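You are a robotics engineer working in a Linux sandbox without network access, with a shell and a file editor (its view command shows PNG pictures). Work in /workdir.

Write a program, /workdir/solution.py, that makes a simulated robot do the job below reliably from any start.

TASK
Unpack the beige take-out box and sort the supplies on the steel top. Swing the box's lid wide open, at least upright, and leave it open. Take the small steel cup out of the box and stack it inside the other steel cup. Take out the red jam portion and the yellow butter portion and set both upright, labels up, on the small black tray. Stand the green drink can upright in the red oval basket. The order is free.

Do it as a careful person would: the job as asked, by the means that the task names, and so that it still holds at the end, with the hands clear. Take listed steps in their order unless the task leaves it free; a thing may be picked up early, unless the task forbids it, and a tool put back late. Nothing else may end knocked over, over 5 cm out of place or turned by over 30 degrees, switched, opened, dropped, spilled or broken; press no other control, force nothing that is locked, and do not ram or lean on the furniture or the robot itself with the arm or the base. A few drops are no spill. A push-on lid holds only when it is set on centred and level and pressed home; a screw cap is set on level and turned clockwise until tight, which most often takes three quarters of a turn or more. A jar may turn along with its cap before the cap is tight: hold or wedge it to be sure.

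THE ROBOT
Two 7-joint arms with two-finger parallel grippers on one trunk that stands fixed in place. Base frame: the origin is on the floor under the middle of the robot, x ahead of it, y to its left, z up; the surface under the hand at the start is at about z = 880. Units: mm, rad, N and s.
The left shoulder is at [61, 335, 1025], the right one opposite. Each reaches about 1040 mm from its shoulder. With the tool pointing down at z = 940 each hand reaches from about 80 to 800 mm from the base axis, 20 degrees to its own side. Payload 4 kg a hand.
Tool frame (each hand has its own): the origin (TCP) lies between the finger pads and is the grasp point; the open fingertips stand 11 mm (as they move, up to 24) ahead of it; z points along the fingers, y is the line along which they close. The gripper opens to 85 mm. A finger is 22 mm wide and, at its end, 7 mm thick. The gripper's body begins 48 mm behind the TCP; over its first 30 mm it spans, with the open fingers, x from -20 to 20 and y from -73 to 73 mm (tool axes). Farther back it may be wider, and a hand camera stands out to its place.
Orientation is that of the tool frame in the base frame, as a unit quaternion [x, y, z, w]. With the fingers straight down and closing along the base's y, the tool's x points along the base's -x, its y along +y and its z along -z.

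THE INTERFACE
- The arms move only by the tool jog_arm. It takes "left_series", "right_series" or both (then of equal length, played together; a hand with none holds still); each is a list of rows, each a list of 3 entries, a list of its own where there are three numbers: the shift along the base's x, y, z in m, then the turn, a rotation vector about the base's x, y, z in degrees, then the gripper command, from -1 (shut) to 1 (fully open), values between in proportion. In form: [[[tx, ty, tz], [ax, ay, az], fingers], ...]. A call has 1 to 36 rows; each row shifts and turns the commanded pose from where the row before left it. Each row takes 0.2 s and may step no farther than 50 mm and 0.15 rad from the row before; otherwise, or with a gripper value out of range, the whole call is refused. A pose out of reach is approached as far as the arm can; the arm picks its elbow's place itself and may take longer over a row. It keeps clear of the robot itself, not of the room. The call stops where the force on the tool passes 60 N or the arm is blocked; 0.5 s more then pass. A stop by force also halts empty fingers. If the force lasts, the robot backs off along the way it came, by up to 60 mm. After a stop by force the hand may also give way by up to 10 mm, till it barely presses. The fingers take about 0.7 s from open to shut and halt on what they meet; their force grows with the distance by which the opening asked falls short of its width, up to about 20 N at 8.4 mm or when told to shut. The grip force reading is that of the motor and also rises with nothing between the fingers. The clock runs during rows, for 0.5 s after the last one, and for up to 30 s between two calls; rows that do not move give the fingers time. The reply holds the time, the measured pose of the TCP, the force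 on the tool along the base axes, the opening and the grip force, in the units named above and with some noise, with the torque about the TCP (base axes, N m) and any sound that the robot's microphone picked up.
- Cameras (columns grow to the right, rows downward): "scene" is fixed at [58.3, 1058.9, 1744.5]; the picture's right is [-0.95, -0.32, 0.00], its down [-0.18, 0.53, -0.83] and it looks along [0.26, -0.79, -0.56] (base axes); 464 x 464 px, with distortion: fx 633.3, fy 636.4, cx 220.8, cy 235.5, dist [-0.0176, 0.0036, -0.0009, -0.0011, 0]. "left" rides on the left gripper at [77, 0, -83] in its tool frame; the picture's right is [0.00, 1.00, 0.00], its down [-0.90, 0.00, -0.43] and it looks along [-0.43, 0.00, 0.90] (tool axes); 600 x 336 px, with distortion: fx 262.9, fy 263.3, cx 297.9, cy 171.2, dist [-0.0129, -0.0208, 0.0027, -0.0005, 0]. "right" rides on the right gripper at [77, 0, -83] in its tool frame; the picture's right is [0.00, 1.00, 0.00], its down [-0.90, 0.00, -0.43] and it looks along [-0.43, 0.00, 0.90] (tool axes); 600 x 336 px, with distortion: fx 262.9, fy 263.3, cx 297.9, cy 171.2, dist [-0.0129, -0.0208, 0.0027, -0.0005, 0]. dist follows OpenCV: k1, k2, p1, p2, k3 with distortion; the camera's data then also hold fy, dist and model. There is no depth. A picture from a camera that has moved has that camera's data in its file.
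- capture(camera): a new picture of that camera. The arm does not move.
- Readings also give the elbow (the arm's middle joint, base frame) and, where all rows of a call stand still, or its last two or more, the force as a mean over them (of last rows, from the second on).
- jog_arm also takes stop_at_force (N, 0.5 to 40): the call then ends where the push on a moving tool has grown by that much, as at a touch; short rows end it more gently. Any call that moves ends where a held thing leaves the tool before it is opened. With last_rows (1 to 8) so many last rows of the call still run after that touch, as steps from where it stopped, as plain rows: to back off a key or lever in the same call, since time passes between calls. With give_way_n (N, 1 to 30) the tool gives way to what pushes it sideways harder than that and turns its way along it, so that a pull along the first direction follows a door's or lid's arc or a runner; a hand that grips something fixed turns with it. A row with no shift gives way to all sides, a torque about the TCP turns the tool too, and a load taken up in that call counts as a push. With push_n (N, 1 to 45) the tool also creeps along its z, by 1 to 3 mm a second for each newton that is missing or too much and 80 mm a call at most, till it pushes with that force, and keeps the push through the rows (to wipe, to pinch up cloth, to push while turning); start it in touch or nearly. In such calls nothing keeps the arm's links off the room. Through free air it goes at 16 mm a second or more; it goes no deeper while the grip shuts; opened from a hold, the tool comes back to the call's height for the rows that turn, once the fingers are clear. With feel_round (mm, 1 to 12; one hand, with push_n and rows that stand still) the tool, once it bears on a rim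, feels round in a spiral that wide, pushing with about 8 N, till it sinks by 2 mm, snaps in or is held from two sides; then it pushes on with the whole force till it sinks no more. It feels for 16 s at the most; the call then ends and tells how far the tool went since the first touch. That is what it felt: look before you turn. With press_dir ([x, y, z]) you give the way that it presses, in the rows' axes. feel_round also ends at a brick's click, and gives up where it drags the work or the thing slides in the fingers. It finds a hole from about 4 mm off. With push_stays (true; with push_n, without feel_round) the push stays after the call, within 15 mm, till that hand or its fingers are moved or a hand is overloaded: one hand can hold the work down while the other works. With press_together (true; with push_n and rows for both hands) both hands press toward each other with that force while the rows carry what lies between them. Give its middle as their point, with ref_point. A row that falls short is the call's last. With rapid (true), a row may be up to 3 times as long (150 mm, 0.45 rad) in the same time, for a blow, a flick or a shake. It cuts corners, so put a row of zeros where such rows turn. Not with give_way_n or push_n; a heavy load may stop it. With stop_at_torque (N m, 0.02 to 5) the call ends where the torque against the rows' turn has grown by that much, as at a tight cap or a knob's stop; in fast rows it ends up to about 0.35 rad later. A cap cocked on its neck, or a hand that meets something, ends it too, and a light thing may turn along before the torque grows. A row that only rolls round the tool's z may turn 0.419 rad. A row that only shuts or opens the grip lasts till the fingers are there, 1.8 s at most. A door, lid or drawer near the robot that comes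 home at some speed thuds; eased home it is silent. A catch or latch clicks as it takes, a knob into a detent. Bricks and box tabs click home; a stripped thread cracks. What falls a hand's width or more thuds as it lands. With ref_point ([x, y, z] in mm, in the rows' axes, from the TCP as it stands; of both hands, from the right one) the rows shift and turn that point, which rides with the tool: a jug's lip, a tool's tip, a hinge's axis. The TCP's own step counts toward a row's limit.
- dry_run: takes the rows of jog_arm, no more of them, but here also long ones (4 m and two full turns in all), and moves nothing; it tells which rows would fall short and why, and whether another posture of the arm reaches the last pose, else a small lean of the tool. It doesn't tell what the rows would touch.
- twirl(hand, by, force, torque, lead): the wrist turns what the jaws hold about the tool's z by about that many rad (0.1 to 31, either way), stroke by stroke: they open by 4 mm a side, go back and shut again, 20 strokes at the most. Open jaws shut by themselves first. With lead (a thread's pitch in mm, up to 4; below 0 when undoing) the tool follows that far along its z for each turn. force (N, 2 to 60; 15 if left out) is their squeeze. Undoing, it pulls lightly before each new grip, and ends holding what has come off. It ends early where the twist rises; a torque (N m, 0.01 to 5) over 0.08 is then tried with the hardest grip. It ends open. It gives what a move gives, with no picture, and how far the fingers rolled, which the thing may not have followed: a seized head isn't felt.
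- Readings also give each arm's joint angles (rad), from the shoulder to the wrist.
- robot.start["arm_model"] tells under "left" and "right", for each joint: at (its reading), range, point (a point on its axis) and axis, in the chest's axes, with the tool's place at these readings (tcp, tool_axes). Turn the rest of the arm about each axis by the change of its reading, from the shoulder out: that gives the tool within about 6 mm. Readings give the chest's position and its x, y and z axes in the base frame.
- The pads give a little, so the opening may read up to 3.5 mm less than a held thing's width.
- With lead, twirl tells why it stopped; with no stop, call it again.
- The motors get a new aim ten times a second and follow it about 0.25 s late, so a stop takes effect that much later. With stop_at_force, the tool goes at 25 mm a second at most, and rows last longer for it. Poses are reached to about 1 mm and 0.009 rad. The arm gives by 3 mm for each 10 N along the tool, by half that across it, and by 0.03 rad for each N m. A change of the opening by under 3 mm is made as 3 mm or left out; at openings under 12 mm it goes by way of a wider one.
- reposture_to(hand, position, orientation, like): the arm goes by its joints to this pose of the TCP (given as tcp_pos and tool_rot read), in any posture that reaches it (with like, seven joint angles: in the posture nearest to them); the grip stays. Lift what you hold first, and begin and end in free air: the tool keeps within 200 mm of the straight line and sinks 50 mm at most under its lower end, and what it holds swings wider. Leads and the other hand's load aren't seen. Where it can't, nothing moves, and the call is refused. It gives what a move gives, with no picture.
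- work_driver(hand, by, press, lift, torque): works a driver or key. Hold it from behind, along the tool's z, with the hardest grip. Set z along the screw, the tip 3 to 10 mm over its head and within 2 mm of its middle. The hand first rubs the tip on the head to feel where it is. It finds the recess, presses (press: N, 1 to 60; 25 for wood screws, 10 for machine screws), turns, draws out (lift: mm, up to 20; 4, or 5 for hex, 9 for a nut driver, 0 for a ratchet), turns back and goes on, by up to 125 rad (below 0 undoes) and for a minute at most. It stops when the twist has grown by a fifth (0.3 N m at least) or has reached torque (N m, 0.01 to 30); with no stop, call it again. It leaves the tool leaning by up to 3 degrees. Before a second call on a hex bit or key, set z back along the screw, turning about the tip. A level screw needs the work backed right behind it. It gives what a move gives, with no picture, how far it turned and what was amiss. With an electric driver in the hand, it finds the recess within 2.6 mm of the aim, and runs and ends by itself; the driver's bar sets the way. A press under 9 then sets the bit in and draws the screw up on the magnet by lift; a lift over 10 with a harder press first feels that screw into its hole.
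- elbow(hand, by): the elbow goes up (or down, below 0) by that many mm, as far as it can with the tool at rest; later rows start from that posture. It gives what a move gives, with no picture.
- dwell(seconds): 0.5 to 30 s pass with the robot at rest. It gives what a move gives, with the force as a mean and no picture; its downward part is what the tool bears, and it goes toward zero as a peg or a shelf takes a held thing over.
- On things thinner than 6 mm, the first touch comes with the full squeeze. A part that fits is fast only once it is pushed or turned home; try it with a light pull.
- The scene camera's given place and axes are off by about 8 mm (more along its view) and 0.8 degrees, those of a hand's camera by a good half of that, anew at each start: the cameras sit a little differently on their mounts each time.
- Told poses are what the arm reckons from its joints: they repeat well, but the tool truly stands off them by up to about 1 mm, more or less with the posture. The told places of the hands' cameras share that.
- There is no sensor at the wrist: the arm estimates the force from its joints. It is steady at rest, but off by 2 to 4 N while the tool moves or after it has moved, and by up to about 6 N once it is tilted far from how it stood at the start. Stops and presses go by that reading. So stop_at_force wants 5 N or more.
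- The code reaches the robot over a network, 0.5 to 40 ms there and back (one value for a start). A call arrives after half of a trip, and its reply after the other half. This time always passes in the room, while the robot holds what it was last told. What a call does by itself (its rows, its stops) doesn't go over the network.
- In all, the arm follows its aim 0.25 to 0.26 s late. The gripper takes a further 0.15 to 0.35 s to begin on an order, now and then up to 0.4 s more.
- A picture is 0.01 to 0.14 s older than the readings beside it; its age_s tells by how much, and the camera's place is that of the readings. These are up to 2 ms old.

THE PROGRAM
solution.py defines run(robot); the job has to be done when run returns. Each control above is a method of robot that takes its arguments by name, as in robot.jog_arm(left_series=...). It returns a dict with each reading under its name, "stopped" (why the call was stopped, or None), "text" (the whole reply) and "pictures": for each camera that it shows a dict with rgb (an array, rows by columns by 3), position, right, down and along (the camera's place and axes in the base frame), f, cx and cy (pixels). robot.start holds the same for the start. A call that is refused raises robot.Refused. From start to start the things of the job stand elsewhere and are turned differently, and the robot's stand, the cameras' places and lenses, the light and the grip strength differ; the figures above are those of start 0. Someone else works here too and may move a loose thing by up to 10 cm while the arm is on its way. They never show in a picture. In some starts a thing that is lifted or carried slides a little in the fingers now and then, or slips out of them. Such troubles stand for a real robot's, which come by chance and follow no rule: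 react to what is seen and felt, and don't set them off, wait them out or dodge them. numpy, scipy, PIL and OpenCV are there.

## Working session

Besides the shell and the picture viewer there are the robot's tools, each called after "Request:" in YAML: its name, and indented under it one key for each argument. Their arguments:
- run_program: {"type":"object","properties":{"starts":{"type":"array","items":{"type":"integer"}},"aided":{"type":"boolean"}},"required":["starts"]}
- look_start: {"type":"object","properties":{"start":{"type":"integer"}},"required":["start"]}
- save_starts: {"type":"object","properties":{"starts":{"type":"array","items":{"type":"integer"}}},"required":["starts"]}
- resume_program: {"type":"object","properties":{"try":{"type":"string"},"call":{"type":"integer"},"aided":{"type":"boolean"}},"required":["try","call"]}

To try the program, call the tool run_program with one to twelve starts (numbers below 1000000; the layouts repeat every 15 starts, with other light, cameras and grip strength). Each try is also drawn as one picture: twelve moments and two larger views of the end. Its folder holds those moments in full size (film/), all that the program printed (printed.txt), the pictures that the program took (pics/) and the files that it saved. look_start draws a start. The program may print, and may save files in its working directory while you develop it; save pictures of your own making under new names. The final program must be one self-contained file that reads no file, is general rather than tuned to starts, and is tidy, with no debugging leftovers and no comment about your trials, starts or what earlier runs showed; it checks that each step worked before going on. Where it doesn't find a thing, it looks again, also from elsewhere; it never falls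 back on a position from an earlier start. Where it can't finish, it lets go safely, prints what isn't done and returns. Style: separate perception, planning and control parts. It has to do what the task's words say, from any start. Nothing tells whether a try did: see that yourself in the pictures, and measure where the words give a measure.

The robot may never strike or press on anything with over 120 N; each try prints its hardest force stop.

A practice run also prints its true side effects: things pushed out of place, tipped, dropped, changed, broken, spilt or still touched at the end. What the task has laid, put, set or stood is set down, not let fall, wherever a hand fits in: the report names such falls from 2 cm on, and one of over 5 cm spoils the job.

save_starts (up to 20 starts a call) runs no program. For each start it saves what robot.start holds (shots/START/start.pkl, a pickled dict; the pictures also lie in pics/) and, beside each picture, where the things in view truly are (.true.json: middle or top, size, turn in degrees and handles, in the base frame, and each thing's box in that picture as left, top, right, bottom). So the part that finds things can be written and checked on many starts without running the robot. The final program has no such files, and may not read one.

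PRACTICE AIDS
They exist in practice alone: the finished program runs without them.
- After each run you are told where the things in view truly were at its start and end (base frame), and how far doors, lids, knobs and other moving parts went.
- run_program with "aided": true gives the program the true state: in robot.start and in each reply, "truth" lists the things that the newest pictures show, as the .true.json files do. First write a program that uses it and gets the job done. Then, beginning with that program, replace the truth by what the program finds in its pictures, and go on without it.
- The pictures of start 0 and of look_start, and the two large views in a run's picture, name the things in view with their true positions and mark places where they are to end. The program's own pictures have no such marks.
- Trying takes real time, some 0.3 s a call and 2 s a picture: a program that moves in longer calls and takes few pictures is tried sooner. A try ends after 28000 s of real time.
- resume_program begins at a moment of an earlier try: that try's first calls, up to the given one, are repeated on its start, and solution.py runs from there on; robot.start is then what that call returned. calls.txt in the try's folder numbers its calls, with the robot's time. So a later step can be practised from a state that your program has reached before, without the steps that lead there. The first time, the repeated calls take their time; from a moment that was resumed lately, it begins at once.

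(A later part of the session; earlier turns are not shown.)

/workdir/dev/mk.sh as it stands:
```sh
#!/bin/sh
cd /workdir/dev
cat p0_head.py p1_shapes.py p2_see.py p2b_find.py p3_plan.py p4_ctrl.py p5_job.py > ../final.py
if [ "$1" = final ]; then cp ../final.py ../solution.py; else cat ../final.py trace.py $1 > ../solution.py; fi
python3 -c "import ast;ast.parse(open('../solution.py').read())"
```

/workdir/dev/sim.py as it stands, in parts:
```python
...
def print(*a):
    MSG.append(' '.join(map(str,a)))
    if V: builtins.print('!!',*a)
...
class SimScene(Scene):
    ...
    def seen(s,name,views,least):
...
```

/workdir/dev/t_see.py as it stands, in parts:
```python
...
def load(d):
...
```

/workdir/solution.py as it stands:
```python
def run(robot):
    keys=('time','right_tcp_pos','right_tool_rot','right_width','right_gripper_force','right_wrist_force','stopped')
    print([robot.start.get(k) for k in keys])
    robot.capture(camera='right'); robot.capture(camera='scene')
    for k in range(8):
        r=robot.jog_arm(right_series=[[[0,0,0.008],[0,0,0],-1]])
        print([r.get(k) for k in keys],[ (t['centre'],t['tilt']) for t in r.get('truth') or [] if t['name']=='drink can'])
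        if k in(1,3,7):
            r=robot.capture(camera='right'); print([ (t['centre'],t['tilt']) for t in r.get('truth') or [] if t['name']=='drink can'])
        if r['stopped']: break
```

```bash
cd /workdir; dev/mk.sh final; cmp solution.py dev/solution_run010.py && echo restored; ls runs | cut -c1-3 | uniq -c; grep -l slipped runs/*/printed.txt; for f in runs/00[2-7]*/trace.txt; do grep -H "STOP" $f | grep -v -i "push\|touch" | cut -c1-210; done | head -30
```

```text
restored
      1 002
      4 003
     12 004
      2 005
     12 006
      8 007
      4 008
     12 009
     12 010
      1 011
runs/006_start23/printed.txt
runs/008_start4/printed.txt
runs/009_start41/printed.txt
runs/010_start9054/printed.txt
runs/004_start1/trace.txt:  t 32.7 right 11 pos [352, -152, 977, -20, 10] F [-1.6, -0.9, -1.8] w 66.0 g 41.4 q [0.6, 0.1, -0.1, 2.0, 0.2, 1.0, 2.0] STOP stopped in row 11 (right hand): the force on the tool cha
runs/004_start1/trace.txt:  t 76.3 left 11 pos [299, 82, 918, 140, 0] F [0.7, -0.7, 0.8] w 37.2 g 41.8 q [0.6, 0.3, -0.2, 2.0, 0.1, 0.9, -0.2] STOP stopped in row 11 (left hand): the force on the tool changed b
runs/004_start1/trace.txt:  t 89.5 left 10 pos [610, 5, 942, 100, 0] F [-0.7, 0.2, -0.9] w 54.3 g 0.0 q [0.4, 0.9, -0.3, 0.8, 0.2, 1.5, 0.8] STOP stopped in row 7 (left hand): the force on the tool changed by a
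runs/004_start11/trace.txt:  t 104.2 right 12 pos [465, -6, 916, -100, -25] F [0.7, 1.4, 1.2] w 37.2 g 19.8 q [0.5, 0.5, 0.0, 1.8, -0.6, 0.7, 1.4] STOP stopped in row 12 (right hand): the force on the tool chan
runs/004_start12/trace.txt:  t 29.0 right 11 pos [519, -190, 979, -10, 15] F [0.8, 0.9, -2.8] w 66.0 g 39.1 q [0.3, 0.3, -0.0, 1.7, 0.2, 0.9, 2.5] STOP stopped in row 11 (right hand): the force on the tool chan
runs/004_start12/trace.txt:  t 74.8 left 11 pos [482, -4, 916, 110, -15] F [0.3, -1.9, 2.2] w 37.2 g 40.0 q [0.3, 0.6, -0.4, 1.6, 0.1, 0.8, 0.5] STOP stopped in row 11 (left hand): the force on the tool changed
runs/004_start12/trace.txt:  t 128.1 left 11 pos [576, 175, 944, 10, 15] F [0.4, -2.0, 1.1] w 61.6 g 39.7 q [0.1, 0.5, -0.4, 1.6, 0.5, 0.9, 2.3] STOP stopped in row 11 (left hand): the force on the tool changed
runs/004_start13/trace.txt:  t 30.9 right 11 pos [373, -190, 979, -20, 5] F [-2.0, 1.5, -1.0] w 65.9 g 31.8 q [0.4, 0.1, -0.1, 2.0, 0.1, 1.0, 2.3] STOP stopped in row 11 (right hand): the force on the tool chan
runs/004_start13/trace.txt:  t 73.2 left 11 pos [322, 119, 918, 110, 0] F [0.3, 0.0, 0.4] w 37.4 g 32.0 q [0.7, 0.2, 0.1, 2.1, -0.0, 0.9, 0.6] STOP stopped in row 11 (left hand): the force on the tool changed b
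runs/004_start13/trace.txt:  t 96.8 left 11 pos [382, 72, 918, 110, 0] F [-1.3, -0.5, 0.7] w 37.4 g 31.7 q [0.7, 0.4, 0.1, 1.8, -0.0, 0.9, 0.6] STOP stopped in row 11 (left hand): the force on the tool changed 
runs/004_start13/trace.txt:  t 121.7 left 11 pos [277, 256, 943, 10, 0] F [1.0, 0.8, 1.4] w 60.3 g 31.8 q [0.0, -0.0, -0.3, 2.3, -0.0, 0.9, 2.7] STOP stopped in row 11 (left hand): the force on the tool changed
runs/004_start14/trace.txt:  t 101.2 left 10 pos [353, 135, 916, 80, -5] F [-0.3, 0.6, 0.7] w 37.3 g 38.1 q [0.3, 0.3, -0.2, 2.0, -0.0, 0.8, 1.2] STOP stopped in row 10 (left hand): the force on the tool change
runs/004_start14/trace.txt:  t 124.2 left 11 pos [544, 255, 942, 30, 0] F [-2.4, 0.4, 0.4] w 58.3 g 33.8 q [-0.1, 0.5, -0.3, 1.5, 0.2, 1.1, 2.3] STOP stopped in row 11 (left hand): the force on the tool changed
runs/004_start2/trace.txt:  t 32.9 right 11 pos [444, -216, 979, -20, 10] F [-1.8, 2.0, -0.9] w 63.9 g 20.9 q [0.4, 0.2, -0.0, 1.9, 0.1, 0.9, 2.3] STOP stopped in row 11 (right hand): the force on the tool chan
runs/004_start2/trace.txt:  t 104.7 right 11 pos [327, 71, 918, -100, -5] F [0.5, 0.4, 2.0] w 37.2 g 20.4 q [0.9, 0.5, -0.1, 1.7, -0.0, 0.9, 0.4] STOP stopped in row 11 (right hand): the force on the tool chang
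runs/004_start3/trace.txt:  t 24.8 right 18 pos [639, -229, 1028, -20, 20] F [1.4, 0.8, 0.2] w 0.0 g 10.1 q [0.3, 0.5, 0.0, 1.3, 0.2, 1.0, 2.4] STOP stopped in row 10 (right hand): the held thing left the tool;
runs/004_start3/trace.txt:  t 49.9 right 11 pos [481, -228, 979, -130, -10] F [-0.6, -0.3, -1.2] w 66.1 g 29.1 q [0.3, 0.3, 0.2, 1.8, -0.2, 1.0, 0.9] STOP stopped in row 11 (right hand): the force on the tool c
runs/004_start3/trace.txt:  t 98.5 left 11 pos [470, 132, 916, 91, -25] F [-0.9, -1.4, 2.2] w 37.1 g 29.3 q [-0.3, 0.5, -0.6, 1.8, -0.2, 0.8, 1.4] STOP stopped in row 11 (left hand): the force on the tool chang
runs/004_start4/trace.txt:  t 30.9 right 11 pos [370, -160, 979, -20, 10] F [-1.1, -0.6, -3.0] w 64.1 g 29.9 q [0.6, 0.1, -0.1, 2.0, 0.2, 1.0, 2.1] STOP stopped in row 11 (right hand): the force on the tool cha
runs/004_start4/trace.txt:  t 73.2 left 11 pos [504, 184, 922, 60, 0] F [1.5, 0.5, 1.4] w 37.1 g 29.4 q [-0.1, 0.6, -0.6, 1.6, 0.4, 1.1, 1.4] STOP stopped in row 11 (left hand): the force on the tool changed by
runs/004_start4/trace.txt:  t 122.8 left 11 pos [310, 178, 942, 0, 5] F [-0.7, -2.2, 1.3] w 61.5 g 29.7 q [-0.4, 0.2, -1.0, 2.2, 0.3, 0.9, 2.3] STOP stopped in row 11 (left hand): the force on the tool changed 
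runs/004_start7/trace.txt:  t 30.1 right 11 pos [504, -190, 978, -30, 5] F [0.6, 0.3, -1.3] w 65.9 g 34.6 q [0.3, 0.4, 0.0, 1.6, 0.1, 1.1, 2.2] STOP stopped in row 11 (right hand): the force on the tool changed
runs/004_start7/trace.txt:  t 63.2 left 10 pos [650, 77, 941, 110, -10] F [-1.4, -1.0, 1.5] w 54.4 g 0.4 q [0.4, 0.8, 0.1, 1.0, -0.3, 1.2, 1.0] STOP stopped in row 7 (left hand): the force on the tool changed b
runs/004_start7/trace.txt:  t 66.2 left 17 pos [650, 77, 988, 110, -10] F [-0.6, -0.5, -0.1] w 0.0 g 26.5 q [0.4, 0.8, 0.1, 0.9, -0.2, 1.4, 1.0] STOP stopped in row 3 (left hand): the held thing left the tool; 
runs/004_start7/trace.txt:  t 77.9 left 9 pos [677, 84, 941, 90, -10] F [-1.0, -1.5, 1.5] w 54.4 g 0.2 q [0.3, 0.9, 0.0, 0.8, -0.2, 1.4, 1.3] STOP stopped in row 7 (left hand): the force on the tool changed by 
runs/004_start8/trace.txt:  t 32.0 right 11 pos [420, -190, 979, -20, 5] F [0.9, 1.3, -1.4] w 65.2 g 41.6 q [0.5, 0.2, 0.0, 1.9, 0.1, 1.0, 2.4] STOP stopped in row 11 (right hand): the force on the tool changed
runs/004_start8/trace.txt:  t 132.7 left 11 pos [315, 253, 941, 20, 0] F [-1.0, 0.9, 3.5] w 57.5 g 40.9 q [0.0, 0.1, -0.3, 2.2, 0.0, 0.9, 2.5] STOP stopped in row 11 (left hand): the force on the tool changed b
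runs/004_start9/trace.txt:  t 32.1 right 11 pos [364, -214, 979, -10, 10] F [0.9, -0.1, -1.7] w 65.6 g 36.9 q [0.4, 0.0, -0.1, 2.1, 0.1, 0.9, 2.4] STOP stopped in row 11 (right hand): the force on the tool chan
runs/004_start9/trace.txt:  t 74.2 left 11 pos [256, -40, 921, 40, 0] F [0.4, -0.4, 2.0] w 37.2 g 37.5 q [0.6, 0.5, -0.8, 1.8, 0.4, 1.0, 1.0] STOP stopped in row 10 (left hand): the force on the tool changed by
runs/004_start9/trace.txt:  t 99.7 right 11 pos [332, -34, 918, -30, 0] F [-0.6, 0.9, 1.9] w 37.2 g 36.3 q [0.7, 0.4, -0.2, 1.8, 0.1, 0.9, 1.7] STOP stopped in row 11 (right hand): the force on the tool changed
```

```bash
cd /workdir; python3 - <<'E'
import json,glob,numpy as np
from scipy.spatial.transform import Rotation as R
N={'jam':'jam portion','butter':'butter portion','can':'drink can','cup':'sauce cup'}
H={'jam':27.8,'butter':27.8,'can':122,'cup':37}
for f in sorted(glob.glob('runs/*/log.json')):
    L=json.load(open(f)); seen=set(); out=[]
    for e in L:
        h=e.get('held')
        if not h or not e['truth'] or not isinstance(h,list): continue
        n=h[0]
        if n in seen: continue
        seen.add(n)
        r=e['readings']; c=e['cam']
        try:
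            p=np.array(r[c+'_tcp_pos']); A=R.from_quat(r[c+'_tool_rot']).as_matrix()
            mid=p+A@(np.array(h[1])+H[n]/2*np.array(h[2]))
        except Exception as x: continue
        T=[t for t in e['truth'] if t['name']==N[n]]
        if not T: continue
        t=min(T,key=lambda t:np.linalg.norm(t['centre']-mid)); d=t['centre']-mid
        if np.linalg.norm(d)>3.5 or t['tilt']>6: out.append((n,d.round().tolist(),t['tilt']))
    print(f.split('/')[1],len(seen),out)
E
```

```text
003_start0 0 []
003_start10 0 []
003_start3 0 []
003_start6 0 []
004_start1 0 []
004_start11 0 []
004_start12 0 []
004_start13 0 []
004_start14 0 []
004_start2 0 []
004_start3 0 []
004_start4 0 []
004_start5 0 []
004_start7 0 []
004_start8 0 []
004_start9 0 []
005_start20 4 []
005_start21 4 []
006_start22 4 []
006_start23 4 []
006_start24 4 [('butter', [-1.0, 1.0, -4.0], 0)]
006_start25 3 [('jam', [1.0, 0.0, -5.0], 0)]
006_start26 4 []
006_start27 4 []
006_start28 4 []
006_start29 4 []
006_start30 4 [('butter', [0.0, -1.0, -4.0], 0)]
006_start31 4 []
006_start32 4 [('can', [-1.0, -0.0, -6.0], 0), ('jam', [-0.0, 0.0, -12.0], 1)]
006_start33 4 []
007_start0 0 []
007_start1 0 []
007_start13 0 []
007_start2 0 []
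007_start4 0 []
007_start7 0 []
007_start8 0 []
007_start9 0 []
008_start1 4 [('can', [1.0, 1.0, -1.0], 75), ('jam', [1.0, 0.0, -1.0], 62), ('cup', [0.0, -0.0, -0.0], 62)]
008_start14 4 [('can', [0.0, -0.0, -0.0], 75), ('butter', [-0.0, -0.0, -2.0], 58), ('jam', [-1.0, -2.0, -0.0], 62), ('cup', [0.0, -2.0, -0.0], 62)]
008_start4 4 [('can', [3.0, -6.0, -4.0], 73), ('butter', [1.0, 0.0, 0.0], 62), ('jam', [0.0, 0.0, 0.0], 62), ('cup', [-0.0, -0.0, -1.0], 62)]
008_start8 4 [('can', [1.0, -0.0, 0.0], 75), ('butter', [0.0, -1.0, -1.0], 62), ('jam', [0.0, -1.0, 1.0], 62), ('cup', [1.0, -2.0, 1.0], 62)]
```

Request:
run_program:
  starts: [300001,412352,523453,634564,745675,856786,967897,178908,289019,390120,401231,512342]

```text
start 300001: the program ran to its end; ended at 214 s after 150 calls; force stops 0; side effects: none; picture: runs/012_start300001/film.png
truly, at the start (base frame, mm): take-out box lid middle [576.0, 50.0, 969.0], turned to 24.7 degrees (shut 0.0, open 125.0); sauce cup middle [562.0, 50.0, 902.0], turned 90.0 degrees; sauce cup prep top [462.0, 225.0, 884.0], turned -148.0 degrees; jam portion middle [562.0, -16.0, 898.0], turned 90.0 degrees; bill tray middle [336.0, 78.0, 887.0], turned -6.0 degrees; butter portion middle [562.0, 116.0, 898.0], turned 90.0 degrees; drink can middle [694.0, -194.0, 941.0], turned 11.0 degrees; serving basket middle [352.0, -152.0, 902.0], turned -98.0 degrees; sauce cup middle [462.0, 225.0, 898.0], turned -148.0 degrees; retarder thermostat middle [253.0, -150.0, 845.0], turned to 90.0 degrees (shut 0.0, open 180.0); take-out box middle [562.0, 50.0, 900.0], turned -90.0 degrees
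truly, at the end (base frame, mm): take-out box lid middle [686.0, 50.0, 981.0], turned to 114.1 degrees (shut 0.0, open 125.0); sauce cup middle [463.0, 225.0, 917.0], turned 110.0 degrees; sauce cup prep top [463.0, 225.0, 884.0], turned -149.0 degrees; jam portion middle [305.0, 81.0, 898.0], turned 84.0 degrees; bill tray middle [336.0, 78.0, 887.0], turned -6.0 degrees; butter portion middle [366.0, 73.0, 898.0], turned 89.0 degrees; drink can middle [352.0, -153.0, 945.0], turned 11.0 degrees; serving basket middle [352.0, -152.0, 902.0], turned -98.0 degrees; sauce cup middle [463.0, 225.0, 898.0], turned -149.0 degrees; lemon half middle [440.0, 493.0, 904.0], turned 90.0 degrees; side plate middle [410.0, 510.0, 892.0], turned 90.0 degrees; retarder thermostat middle [253.0, -150.0, 845.0], turned to 90.0 degrees (shut 0.0, open 180.0)
truly, parts that move: take-out box lid turns from 0 (shut) to 125 (open) degrees: 24.7 at the start, 24.7 to 114.1 on the way, 114.1 at the end; retarder thermostat turns from 0 (shut) to 180 (open) degrees: 90 at the start, 90 to 90 on the way, 90 at the end; top dough drawer slides from 0 (shut) to 380 (open) mm: -0 at the start, -0 to -0 on the way, -0 at the end; fourth dough drawer slides from 0 (shut) to 380 (open) mm: -0 at the start, -0 to -0 on the way, -0 at the end; middle dough drawer slides from 0 (shut) to 380 (open) mm: -0 at the start, -0 to -0 on the way, -0 at the end
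All done.

start 412352: the program ran to its end; ended at 222 s after 149 calls; force stops 0; side effects: none; picture: runs/012_start412352/film.png
truly, at the start (base frame, mm): take-out box lid middle [680.0, 0.0, 969.0], turned to 24.7 degrees (shut 0.0, open 125.0); sauce cup middle [666.0, 0.0, 902.0], turned 90.0 degrees; sauce cup prep top [695.0, 251.0, 884.0], turned 37.0 degrees; jam portion middle [666.0, -66.0, 898.0], turned 90.0 degrees; bill tray middle [334.0, 34.0, 887.0], turned 100.0 degrees; butter portion middle [666.0, 66.0, 898.0], turned 90.0 degrees; drink can middle [704.0, -176.0, 941.0], turned 147.0 degrees; serving basket middle [443.0, -216.0, 902.0], turned -167.0 degrees; retarder thermostat middle [203.0, -200.0, 845.0], turned to 90.0 degrees (shut 0.0, open 180.0); lemon half middle [330.0, 443.0, 904.0], turned 90.0 degrees; lemon half middle [390.0, 443.0, 904.0], turned 90.0 degrees; side plate middle [360.0, 460.0, 892.0], turned 90.0 degrees; take-out box middle [666.0, 0.0, 900.0], turned -90.0 degrees
truly, at the end (base frame, mm): take-out box lid middle [789.0, 0.0, 982.0], turned to 113.6 degrees (shut 0.0, open 125.0); sauce cup middle [697.0, 251.0, 918.0], turned 110.0 degrees; sauce cup prep top [697.0, 251.0, 884.0], turned 36.0 degrees; jam portion middle [329.0, 65.0, 898.0], turned 89.0 degrees; bill tray middle [334.0, 34.0, 887.0], turned 100.0 degrees; butter portion middle [340.0, 3.0, 898.0], turned 90.0 degrees; drink can middle [443.0, -217.0, 945.0], turned 147.0 degrees; serving basket middle [443.0, -216.0, 902.0], turned -167.0 degrees; lemon half middle [330.0, 443.0, 904.0], turned 90.0 degrees; lemon half middle [390.0, 443.0, 904.0], turned 90.0 degrees; side plate middle [360.0,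 460.0, 892.0], turned 90.0 degrees; retarder thermostat middle [203.0, -200.0, 845.0], turned to 90.0 degrees (shut 0.0, open 180.0)
truly, parts that move: take-out box lid turns from 0 (shut) to 125 (open) degrees: 24.7 at the start, 24.7 to 113.6 on the way, 113.6 at the end; retarder thermostat turns from 0 (shut) to 180 (open) degrees: 90 at the start, 90 to 90 on the way, 90 at the end; top dough drawer slides from 0 (shut) to 380 (open) mm: -0 at the start, -0 to -0 on the way, -0 at the end; fourth dough drawer slides from 0 (shut) to 380 (open) mm: -0 at the start, -0 to -0 on the way, -0 at the end; middle dough drawer slides from 0 (shut) to 380 (open) mm: -0 at the start, -0 to -0 on the way, -0 at the end
All done.

start 523453: the program ran to its end; ended at 216 s after 147 calls; force stops 0; side effects: none; picture: runs/012_start523453/film.png
truly, at the start (base frame, mm): take-out box lid middle [594.0, 71.0, 969.0], turned to 24.7 degrees (shut 0.0, open 125.0); sauce cup middle [580.0, 71.0, 902.0], turned 90.0 degrees; sauce cup prep top [277.0, 256.0, 884.0], turned -133.0 degrees; jam portion middle [580.0, 5.0, 898.0], turned 90.0 degrees; bill tray middle [352.0, 96.0, 887.0], turned -38.0 degrees; butter portion middle [580.0, 137.0, 898.0], turned 90.0 degrees; drink can middle [678.0, -260.0, 941.0], turned -82.0 degrees; serving basket middle [372.0, -190.0, 902.0], turned 16.0 degrees; sauce cup middle [277.0, 256.0, 898.0], turned -133.0 degrees; retarder thermostat middle [203.0, -200.0, 845.0], turned to 90.0 degrees (shut 0.0, open 180.0); take-out box middle [580.0, 71.0, 900.0], turned -90.0 degrees; lemon half middle [330.0, 443.0, 904.0], turned 90.0 degrees; lemon half middle [390.0, 443.0, 904.0], turned 90.0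 degrees; side plate middle [360.0, 460.0, 892.0], turned 90.0 degrees; lemon half middle [360.0, 495.0, 904.0], turned 90.0 degrees
truly, at the end (base frame, mm): take-out box lid middle [703.0, 71.0, 982.0], turned to 113.4 degrees (shut 0.0, open 125.0); sauce cup middle [278.0, 256.0, 918.0], turned 89.0 degrees; sauce cup prep top [279.0, 256.0, 884.0], turned -133.0 degrees; jam portion middle [328.0, 114.0, 898.0], turned 110.0 degrees; bill tray middle [352.0, 96.0, 887.0], turned -38.0 degrees; butter portion middle [375.0, 77.0, 898.0], turned 89.0 degrees; drink can middle [372.0, -191.0, 945.0], turned -82.0 degrees; serving basket middle [372.0, -190.0, 902.0], turned 16.0 degrees; sauce cup middle [279.0, 256.0, 898.0], turned -133.0 degrees; lemon half middle [390.0, 443.0, 904.0], turned 90.0 degrees; side plate middle [360.0, 460.0, 892.0], turned 90.0 degrees; retarder thermostat middle [203.0, -200.0, 845.0], turned to 90.0 degrees (shut 0.0, open 180.0)
truly, parts that move: take-out box lid turns from 0 (shut) to 125 (open) degrees: 24.7 at the start, 24.7 to 113.4 on the way, 113.4 at the end; retarder thermostat turns from 0 (shut) to 180 (open) degrees: 90 at the start, 90 to 90 on the way, 90 at the end; top dough drawer slides from 0 (shut) to 380 (open) mm: -0 at the start, -0 to -0 on the way, -0 at the end; fourth dough drawer slides from 0 (shut) to 380 (open) mm: -0 at the start, -0 to -0 on the way, -0 at the end
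All done.

start 634564: the program ran to its end; ended at 212 s after 147 calls; force stops 0; side effects: none; picture: runs/012_start634564/film.png
truly, at the start (base frame, mm): take-out box lid middle [655.0, 0.0, 969.0], turned to 24.7 degrees (shut 0.0, open 125.0); sauce cup middle [641.0, 0.0, 902.0], turned 90.0 degrees; sauce cup prep top [311.0, 178.0, 884.0], turned 3.0 degrees; jam portion middle [641.0, -66.0, 898.0], turned 90.0 degrees; bill tray middle [537.0, 203.0, 887.0], turned 29.0 degrees; butter portion middle [641.0, 66.0, 898.0], turned 90.0 degrees; drink can middle [695.0, -200.0, 941.0], turned 144.0 degrees; serving basket middle [370.0, -160.0, 902.0], turned -30.0 degrees; sauce cup middle [311.0, 178.0, 898.0], turned 3.0 degrees; retarder thermostat middle [203.0, -200.0, 845.0], turned to 90.0 degrees (shut 0.0, open 180.0); lemon half middle [330.0, 443.0, 904.0], turned 90.0 degrees; lemon half middle [390.0, 443.0, 904.0], turned 90.0 degrees; side plate middle [360.0, 460.0, 892.0], turned 90.0 degrees
truly, at the end (base frame, mm): take-out box lid middle [767.0, 0.0, 979.0], turned to 116.6 degrees (shut 0.0, open 125.0); sauce cup middle [313.0, 177.0, 918.0], turned 90.0 degrees; jam portion middle [511.0, 187.0, 898.0], turned 60.0 degrees; bill tray middle [537.0, 203.0, 887.0], turned 29.0 degrees; butter portion middle [564.0, 216.0, 898.0], turned 90.0 degrees; drink can middle [370.0, -159.0, 945.0], turned 144.0 degrees; serving basket middle [370.0, -160.0, 902.0], turned -30.0 degrees; sauce cup middle [313.0, 177.0, 898.0], turned 4.0 degrees; side plate middle [360.0, 460.0, 892.0], turned 90.0 degrees; retarder thermostat middle [203.0, -200.0, 845.0], turned to 90.0 degrees (shut 0.0, open 180.0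)
truly, parts that move: take-out box lid turns from 0 (shut) to 125 (open) degrees: 24.7 at the start, 24.7 to 116.6 on the way, 116.6 at the end; retarder thermostat turns from 0 (shut) to 180 (open) degrees: 90 at the start, 90 to 90 on the way, 90 at the end; top dough drawer slides from 0 (shut) to 380 (open) mm: -0 at the start, -0 to -0 on the way, -0 at the end; fourth dough drawer slides from 0 (shut) to 380 (open) mm: -0 at the start, -0 to -0 on the way, -0 at the end
All done.

start 745675: the program ran to its end; ended at 213 s after 147 calls; force stops 0; side effects: none; picture: runs/012_start745675/film.png
truly, at the start (base frame, mm): take-out box lid middle [552.0, 0.0, 969.0], turned to 24.7 degrees (shut 0.0, open 125.0); sauce cup middle [538.0, 0.0, 902.0], turned 90.0 degrees; sauce cup prep top [518.0, 232.0, 884.0], turned -134.0 degrees; jam portion middle [538.0, -66.0, 898.0], turned 90.0 degrees; bill tray middle [334.0, 123.0, 887.0], turned 105.0 degrees; butter portion middle [538.0, 66.0, 898.0], turned 90.0 degrees; drink can middle [686.0, -126.0, 941.0], turned -39.0 degrees; serving basket middle [348.0, -190.0, 902.0], turned 180.0 degrees; sauce cup middle [518.0, 232.0, 898.0], turned -134.0 degrees; retarder thermostat middle [203.0, -200.0, 845.0], turned to 90.0 degrees (shut 0.0, open 180.0); take-out box middle [538.0, 0.0, 900.0], turned -90.0 degrees; lemon half middle [330.0, 443.0, 904.0], turned 90.0 degrees; lemon half middle [390.0, 443.0, 904.0], turned 90.0 degrees; side plate middle [360.0, 460.0, 892.0], turned 90.0 degrees
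truly, at the end (base frame, mm): take-out box lid middle [662.0, 0.0, 981.0], turned to 114.5 degrees (shut 0.0, open 125.0); sauce cup middle [519.0, 232.0, 919.0], turned 110.0 degrees; sauce cup prep top [519.0, 232.0, 884.0], turned -134.0 degrees; jam portion middle [326.0, 151.0, 898.0], turned 90.0 degrees; bill tray middle [334.0, 123.0, 887.0], turned 105.0 degrees; butter portion middle [342.0, 93.0, 898.0], turned 90.0 degrees; drink can middle [348.0, -189.0, 945.0], turned -39.0 degrees; serving basket middle [348.0, -190.0, 902.0], turned 180.0 degrees; lemon half middle [330.0, 443.0, 904.0], turned 90.0 degrees; lemon half middle [390.0, 443.0, 904.0], turned 90.0 degrees; side plate middle [360.0, 460.0, 892.0], turned 90.0 degrees; lemon half middle [360.0, 495.0, 904.0], turned 90.0 degrees; sauce cup middle [519.0, 232.0, 898.0], turned -134.0 degrees; retarder thermostat middle [203.0, -200.0, 845.0], turned to 90.0 degrees (shut 0.0, open 180.0)
truly, parts that move: take-out box lid turns from 0 (shut) to 125 (open) degrees: 24.7 at the start, 24.7 to 114.5 on the way, 114.5 at the end; retarder thermostat turns from 0 (shut) to 180 (open) degrees: 90 at the start, 90 to 90 on the way, 90 at the end; top dough drawer slides from 0 (shut) to 380 (open) mm: -0 at the start, -0 to -0 on the way, -0 at the end; fourth dough drawer slides from 0 (shut) to 380 (open) mm: -0 at the start, -0 to -0 on the way, -0 at the end
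All done.

start 856786: the program ran to its end; ended at 206 s after 147 calls; force stops 0; side effects: none; picture: runs/012_start856786/film.png
truly, at the start (base frame, mm): take-out box lid middle [576.0, 50.0, 969.0], turned to 24.7 degrees (shut 0.0, open 125.0); sauce cup middle [562.0, 50.0, 902.0], turned 90.0 degrees; sauce cup prep top [462.0, 225.0, 884.0], turned -148.0 degrees; jam portion middle [562.0, -16.0, 898.0], turned 90.0 degrees; bill tray middle [336.0, 78.0, 887.0], turned -6.0 degrees; butter portion middle [562.0, 116.0, 898.0], turned 90.0 degrees; drink can middle [694.0, -194.0, 941.0], turned 11.0 degrees; serving basket middle [352.0, -152.0, 902.0], turned -98.0 degrees; sauce cup middle [462.0, 225.0, 898.0], turned -148.0 degrees; retarder thermostat middle [253.0, -150.0, 845.0], turned to 90.0 degrees (shut 0.0, open 180.0); take-out box middle [562.0, 50.0, 900.0], turned -90.0 degrees; lemon half middle [380.0, 493.0, 904.0], turned 90.0 degrees
truly, at the end (base frame, mm): take-out box lid middle [686.0, 50.0, 981.0], turned to 114.3 degrees (shut 0.0, open 125.0); sauce cup middle [463.0, 225.0, 917.0], turned 111.0 degrees; sauce cup prep top [463.0, 225.0, 884.0], turned -149.0 degrees; jam portion middle [304.0, 80.0, 898.0], turned 49.0 degrees; bill tray middle [336.0, 78.0, 887.0], turned -6.0 degrees; butter portion middle [367.0, 73.0, 898.0], turned 89.0 degrees; drink can middle [353.0, -153.0, 945.0], turned 10.0 degrees; serving basket middle [352.0, -152.0, 902.0], turned -98.0 degrees; sauce cup middle [463.0, 225.0, 898.0], turned -149.0 degrees; side plate middle [410.0, 510.0, 892.0], turned 90.0 degrees; retarder thermostat middle [253.0, -150.0, 845.0], turned to 90.0 degrees (shut 0.0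, open 180.0)
truly, parts that move: take-out box lid turns from 0 (shut) to 125 (open) degrees: 24.7 at the start, 24.7 to 114.3 on the way, 114.3 at the end; retarder thermostat turns from 0 (shut) to 180 (open) degrees: 90 at the start, 90 to 90 on the way, 90 at the end; top dough drawer slides from 0 (shut) to 380 (open) mm: -0 at the start, -0 to -0 on the way, -0 at the end; fourth dough drawer slides from 0 (shut) to 380 (open) mm: -0 at the start, -0 to -0 on the way, -0 at the end; middle dough drawer slides from 0 (shut) to 380 (open) mm: -0 at the start, -0 to -0 on the way, -0 at the end
All done.

start 967897: the program ran to its end; ended at 222 s after 149 calls; force stops 0; side effects: none; picture: runs/012_start967897/film.png
truly, at the start (base frame, mm): take-out box lid middle [708.0, 0.0, 969.0], turned to 24.7 degrees (shut 0.0, open 125.0); sauce cup middle [694.0, 0.0, 902.0], turned 90.0 degrees; sauce cup prep top [482.0, 238.0, 884.0], turned 68.0 degrees; jam portion middle [694.0, -66.0, 898.0], turned 90.0 degrees; bill tray middle [417.0, 55.0, 887.0], turned -99.0 degrees; butter portion middle [694.0, 66.0, 898.0], turned 90.0 degrees; drink can middle [665.0, -189.0, 941.0], turned -2.0 degrees; serving basket middle [504.0, -190.0, 902.0], turned 180.0 degrees; sauce cup middle [482.0, 238.0, 898.0], turned 68.0 degrees; retarder thermostat middle [253.0, -200.0, 845.0], turned to 90.0 degrees (shut 0.0, open 180.0); lemon half middle [380.0, 443.0, 904.0], turned 90.0 degrees; lemon half middle [440.0, 443.0, 904.0], turned 90.0 degrees; side plate middle [410.0, 460.0, 892.0], turned 90.0 degrees
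truly, at the end (base frame, mm): take-out box lid middle [818.0, 0.0, 981.0], turned to 114.7 degrees (shut 0.0, open 125.0); jam portion middle [412.0, 26.0, 898.0], turned 90.0 degrees; bill tray middle [417.0, 55.0, 887.0], turned -99.0 degrees; butter portion middle [422.0, 84.0, 898.0], turned 90.0 degrees; drink can middle [504.0, -190.0, 945.0], turned -2.0 degrees; serving basket middle [504.0, -190.0, 902.0], turned 180.0 degrees; lemon half middle [380.0, 443.0, 904.0], turned 90.0 degrees; sauce cup middle [482.0, 238.0, 898.0], turned 67.0 degrees; side plate middle [410.0, 460.0, 892.0], turned 90.0 degrees; retarder thermostat middle [253.0, -200.0, 845.0], turned to 90.0 degrees (shut 0.0, open 180.0)
truly, parts that move: take-out box lid turns from 0 (shut) to 125 (open) degrees: 24.7 at the start, 24.7 to 114.7 on the way, 114.7 at the end; retarder thermostat turns from 0 (shut) to 180 (open) degrees: 90 at the start, 90 to 90 on the way, 90 at the end; top dough drawer slides from 0 (shut) to 380 (open) mm: -0 at the start, -0 to -0 on the way, -0 at the end; fourth dough drawer slides from 0 (shut) to 380 (open) mm: -0 at the start, -0 to -0 on the way, -0 at the end
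All done.

start 178908: the program ran to its end; ended at 263 s after 167 calls; force stops 0; side effects: none; picture: runs/012_start178908/film.png
truly, at the start (base frame, mm): take-out box lid middle [739.0, -50.0, 969.0], turned to 24.7 degrees (shut 0.0, open 125.0); sauce cup middle [725.0, -50.0, 902.0], turned 90.0 degrees; sauce cup prep top [712.0, 150.0, 884.0], turned -42.0 degrees; jam portion middle [725.0, -116.0, 898.0], turned 90.0 degrees; bill tray middle [436.0, 113.0, 887.0], turned -153.0 degrees; butter portion middle [725.0, 16.0, 898.0], turned 90.0 degrees; drink can middle [769.0, -231.0, 941.0], turned -84.0 degrees; serving basket middle [480.0, -228.0, 902.0], turned -146.0 degrees; retarder thermostat middle [253.0, -250.0, 845.0], turned to 90.0 degrees (shut 0.0, open 180.0); lemon half middle [380.0, 393.0, 904.0], turned 90.0 degrees; lemon half middle [440.0, 393.0, 904.0], turned 90.0 degrees; side plate middle [410.0, 410.0, 892.0], turned 90.0 degrees; lemon half middle [410.0, 445.0, 904.0], turned 90.0 degrees
truly, at the end (base frame, mm): take-out box lid middle [848.0, -50.0, 982.0], turned to 113.6 degrees (shut 0.0, open 125.0); sauce cup middle [712.0, 149.0, 918.0], turned 90.0 degrees; sauce cup prep top [712.0, 149.0, 884.0], turned -41.0 degrees; jam portion middle [410.0, 99.0, 898.0], turned 95.0 degrees; bill tray middle [436.0, 113.0, 887.0], turned -153.0 degrees; butter portion middle [462.0, 127.0, 898.0], turned 90.0 degrees; drink can middle [480.0, -228.0, 945.0], turned -84.0 degrees; serving basket middle [480.0, -228.0, 902.0], turned -146.0 degrees; lemon half middle [380.0, 393.0, 904.0], turned 90.0 degrees; lemon half middle [440.0, 393.0, 904.0], turned 90.0 degrees; side plate middle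 [410.0, 410.0, 892.0], turned 90.0 degrees; lemon half middle [410.0, 445.0, 904.0], turned 90.0 degrees; retarder thermostat middle [253.0, -250.0, 845.0], turned to 90.0 degrees (shut 0.0, open 180.0)
truly, parts that move: take-out box lid turns from 0 (shut) to 125 (open) degrees: 24.7 at the start, 24.7 to 113.6 on the way, 113.6 at the end; retarder thermostat turns from 0 (shut) to 180 (open) degrees: 90 at the start, 90 to 90 on the way, 90 at the end; top dough drawer slides from 0 (shut) to 380 (open) mm: -0 at the start, -0 to -0 on the way, -0 at the end; fourth dough drawer slides from 0 (shut) to 380 (open) mm: -0 at the start, -0 to -0 on the way, -0 at the end; middle dough drawer slides from 0 (shut) to 380 (open) mm: -0 at the start, -0 to -0 on the way, -0 at the end
the jam slipped out of the fingers
All done.

start 289019: the program ran to its end; ended at 217 s after 147 calls; force stops 0; side effects: none; picture: runs/012_start289019/film.png
truly, at the start (base frame, mm): take-out box lid middle [644.0, 84.0, 969.0], turned to 24.7 degrees (shut 0.0, open 125.0); sauce cup middle [630.0, 84.0, 902.0], turned 90.0 degrees; sauce cup prep top [544.0, 255.0, 884.0], turned -119.0 degrees; jam portion middle [630.0, 18.0, 898.0], turned 90.0 degrees; bill tray middle [390.0, 130.0, 887.0], turned 173.0 degrees; butter portion middle [630.0, 150.0, 898.0], turned 90.0 degrees; drink can middle [608.0, -209.0, 941.0], turned 176.0 degrees; serving basket middle [377.0, -142.0, 902.0], turned 82.0 degrees; sauce cup middle [544.0, 255.0, 898.0], turned -119.0 degrees; retarder thermostat middle [253.0, -150.0, 845.0], turned to 90.0 degrees (shut 0.0, open 180.0); lemon half middle [380.0, 493.0, 904.0], turned 90.0 degrees; lemon half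 middle [440.0, 493.0, 904.0], turned 90.0 degrees; side plate middle [410.0, 510.0, 892.0], turned 90.0 degrees; lemon half middle [410.0, 545.0, 904.0], turned 90.0 degrees; take-out box middle [630.0, 84.0, 900.0], turned -90.0 degrees
truly, at the end (base frame, mm): take-out box lid middle [754.0, 84.0, 981.0], turned to 114.9 degrees (shut 0.0, open 125.0); sauce cup middle [545.0, 255.0, 917.0], turned 100.0 degrees; sauce cup prep top [545.0, 255.0, 884.0], turned -118.0 degrees; jam portion middle [361.0, 133.0, 898.0], turned 130.0 degrees; bill tray middle [390.0, 130.0, 887.0], turned 173.0 degrees; butter portion middle [420.0, 126.0, 898.0], turned 90.0 degrees; drink can middle [377.0, -142.0, 945.0], turned 176.0 degrees; serving basket middle [377.0, -142.0, 902.0], turned 82.0 degrees; lemon half middle [380.0, 493.0, 904.0], turned 90.0 degrees; lemon half middle [440.0, 493.0, 904.0], turned 90.0 degrees; sauce cup middle [545.0, 255.0, 898.0], turned -118.0 degrees; side plate middle [410.0, 510.0, 892.0], turned 90.0 degrees; lemon half middle [410.0, 545.0, 904.0], turned 90.0 degrees; retarder thermostat middle [253.0, -150.0, 845.0], turned to 90.0 degrees (shut 0.0, open 180.0)
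truly, parts that move: take-out box lid turns from 0 (shut) to 125 (open) degrees: 24.7 at the start, 24.7 to 114.9 on the way, 114.9 at the end; retarder thermostat turns from 0 (shut) to 180 (open) degrees: 90 at the start, 90 to 90 on the way, 90 at the end; top dough drawer slides from 0 (shut) to 380 (open) mm: -0 at the start, -0 to -0 on the way, -0 at the end; fourth dough drawer slides from 0 (shut) to 380 (open) mm: -0 at the start, -0 to -0 on the way, -0 at the end
All done.

start 390120: the program ran to its end; ended at 209 s after 147 calls; force stops 0; side effects: none; picture: runs/012_start390120/film.png
truly, at the start (base frame, mm): take-out box lid middle [506.0, 50.0, 969.0], turned to 24.7 degrees (shut 0.0, open 125.0); sauce cup middle [492.0, 50.0, 902.0], turned 90.0 degrees; sauce cup prep top [439.0, 313.0, 884.0], turned -84.0 degrees; jam portion middle [492.0, -16.0, 898.0], turned 90.0 degrees; bill tray middle [293.0, 78.0, 887.0], turned 91.0 degrees; butter portion middle [492.0, 116.0, 898.0], turned 90.0 degrees; drink can middle [711.0, -186.0, 941.0], turned 147.0 degrees; serving basket middle [357.0, -157.0, 902.0], turned 176.0 degrees; sauce cup middle [439.0, 313.0, 898.0], turned -84.0 degrees; take-out box middle [492.0, 50.0, 900.0], turned -90.0 degrees; retarder thermostat middle [203.0, -150.0, 845.0], turned to 90.0 degrees (shut 0.0, open 180.0); lemon half middle [330.0, 493.0, 904.0], turned 90.0 degrees; lemon half middle [390.0, 493.0, 904.0], turned 90.0 degrees
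truly, at the end (base frame, mm): take-out box lid middle [614.0, 50.0, 983.0], turned to 112.5 degrees (shut 0.0, open 125.0); sauce cup middle [441.0, 313.0, 919.0], turned 120.0 degrees; sauce cup prep top [441.0, 313.0, 884.0], turned -84.0 degrees; jam portion middle [293.0, 105.0, 898.0], turned 89.0 degrees; bill tray middle [293.0, 78.0, 887.0], turned 91.0 degrees; butter portion middle [294.0, 46.0, 898.0], turned 89.0 degrees; drink can middle [357.0, -157.0, 945.0], turned 148.0 degrees; serving basket middle [357.0, -157.0, 902.0], turned 176.0 degrees; sauce cup middle [441.0, 313.0, 898.0], turned -84.0 degrees; lemon half middle [330.0, 493.0, 904.0], turned 90.0 degrees; lemon half middle [390.0, 493.0, 904.0], turned 90.0 degrees; side plate middle [360.0, 510.0, 892.0], turned 90.0 degrees; lemon half middle [360.0, 545.0, 904.0], turned 90.0 degrees; retarder thermostat middle [203.0, -150.0, 845.0], turned to 90.0 degrees (shut 0.0, open 180.0); take-out box middle [492.0, 50.0, 900.0], turned -90.0 degrees
truly, parts that move: take-out box lid turns from 0 (shut) to 125 (open) degrees: 24.7 at the start, 24.7 to 112.5 on the way, 112.5 at the end; retarder thermostat turns from 0 (shut) to 180 (open) degrees: 90 at the start, 90 to 90 on the way, 90 at the end; top dough drawer slides from 0 (shut) to 380 (open) mm: -0 at the start, -0 to -0 on the way, -0 at the end; fourth dough drawer slides from 0 (shut) to 380 (open) mm: -0 at the start, -0 to -0 on the way, -0 at the end; middle dough drawer slides from 0 (shut) to 380 (open) mm: -0 at the start, -0 to -0 on the way, -0 at the end
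All done.

start 401231: the program ran to its end; ended at 218 s after 149 calls; force stops 0; side effects: none; picture: runs/012_start401231/film.png
truly, at the start (base frame, mm): take-out box lid middle [744.0, 12.0, 969.0], turned to 24.7 degrees (shut 0.0, open 125.0); sauce cup middle [730.0, 12.0, 902.0], turned 90.0 degrees; sauce cup prep top [598.0, 213.0, 884.0], turned 155.0 degrees; jam portion middle [730.0, -54.0, 898.0], turned 90.0 degrees; bill tray middle [440.0, 25.0, 887.0], turned -50.0 degrees; butter portion middle [730.0, 78.0, 898.0], turned 90.0 degrees; drink can middle [769.0, -180.0, 941.0], turned -115.0 degrees; serving basket middle [540.0, -178.0, 902.0], turned -180.0 degrees; retarder thermostat middle [353.0, -150.0, 845.0], turned to 90.0 degrees (shut 0.0, open 180.0); sauce cup middle [598.0, 213.0, 898.0], turned 155.0 degrees
truly, at the end (base frame, mm): take-out box lid middle [853.0, 12.0, 981.0], turned to 113.9 degrees (shut 0.0, open 125.0); sauce cup middle [598.0, 214.0, 917.0], turned 100.0 degrees; sauce cup prep top [598.0, 214.0, 884.0], turned 155.0 degrees; jam portion middle [421.0, 49.0, 898.0], turned 99.0 degrees; bill tray middle [440.0, 25.0, 887.0], turned -50.0 degrees; butter portion middle [460.0, 2.0, 898.0], turned 90.0 degrees; drink can middle [540.0, -179.0, 945.0], turned -115.0 degrees; serving basket middle [540.0, -178.0, 902.0], turned -180.0 degrees; retarder thermostat middle [353.0, -150.0, 845.0], turned to 90.0 degrees (shut 0.0, open 180.0); side plate middle [510.0, 510.0, 892.0], turned 90.0 degrees; sauce cup middle [598.0, 214.0, 898.0], turned 155.0 degrees
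truly, parts that move: take-out box lid turns from 0 (shut) to 125 (open) degrees: 24.7 at the start, 24.7 to 113.9 on the way, 113.9 at the end; retarder thermostat turns from 0 (shut) to 180 (open) degrees: 90 at the start, 90 to 90 on the way, 90 at the end; top dough drawer slides from 0 (shut) to 380 (open) mm: -0 at the start, -0 to -0 on the way, -0 at the end; fourth dough drawer slides from 0 (shut) to 380 (open) mm: -0 at the start, -0 to -0 on the way, -0 at the end; middle dough drawer slides from 0 (shut) to 380 (open) mm: -0 at the start, -0 to -0 on the way, -0 at the end
All done.

start 512342: the program ran to its end; ended at 217 s after 149 calls; force stops 0; side effects: none; picture: runs/012_start512342/film.png
truly, at the start (base frame, mm): take-out box lid middle [680.0, 0.0, 969.0], turned to 24.7 degrees (shut 0.0, open 125.0); sauce cup middle [666.0, 0.0, 902.0], turned 90.0 degrees; sauce cup prep top [695.0, 251.0, 884.0], turned 37.0 degrees; jam portion middle [666.0, -66.0, 898.0], turned 90.0 degrees; bill tray middle [334.0, 34.0, 887.0], turned 100.0 degrees; butter portion middle [666.0, 66.0, 898.0], turned 90.0 degrees; drink can middle [704.0, -176.0, 941.0], turned 147.0 degrees; serving basket middle [443.0, -216.0, 902.0], turned -167.0 degrees; retarder thermostat middle [203.0, -200.0, 845.0], turned to 90.0 degrees (shut 0.0, open 180.0); take-out box middle [666.0, 0.0, 900.0], turned -90.0 degrees; lemon half middle [330.0, 443.0, 904.0], turned 90.0 degrees; lemon half middle [390.0, 443.0, 904.0], turned 90.0 degrees
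truly, at the end (base frame, mm): take-out box lid middle [790.0, 0.0, 981.0], turned to 115.0 degrees (shut 0.0, open 125.0); sauce cup middle [695.0, 251.0, 919.0], turned 110.0 degrees; sauce cup prep top [696.0, 251.0, 884.0], turned 36.0 degrees; jam portion middle [329.0, 65.0, 898.0], turned 90.0 degrees; bill tray middle [334.0, 34.0, 887.0], turned 100.0 degrees; butter portion middle [340.0, 3.0, 898.0], turned 91.0 degrees; drink can middle [444.0, -216.0, 945.0], turned 147.0 degrees; serving basket middle [443.0, -216.0, 902.0], turned -167.0 degrees; side plate middle [360.0, 460.0, 892.0], turned 90.0 degrees; retarder thermostat middle [203.0, -200.0, 845.0], turned to 90.0 degrees (shut 0.0, open 180.0)
truly, parts that move: take-out box lid turns from 0 (shut) to 125 (open) degrees: 24.7 at the start, 24.7 to 115 on the way, 115 at the end; retarder thermostat turns from 0 (shut) to 180 (open) degrees: 90 at the start, 90 to 90 on the way, 90 at the end; top dough drawer slides from 0 (shut) to 380 (open) mm: -0 at the start, -0 to -0 on the way, -0 at the end; fourth dough drawer slides from 0 (shut) to 380 (open) mm: -0 at the start, -0 to -0 on the way, -0 at the end; middle dough drawer slides from 0 (shut) to 380 (open) mm: -0 at the start, -0 to -0 on the way, -0 at the end
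All done.
```

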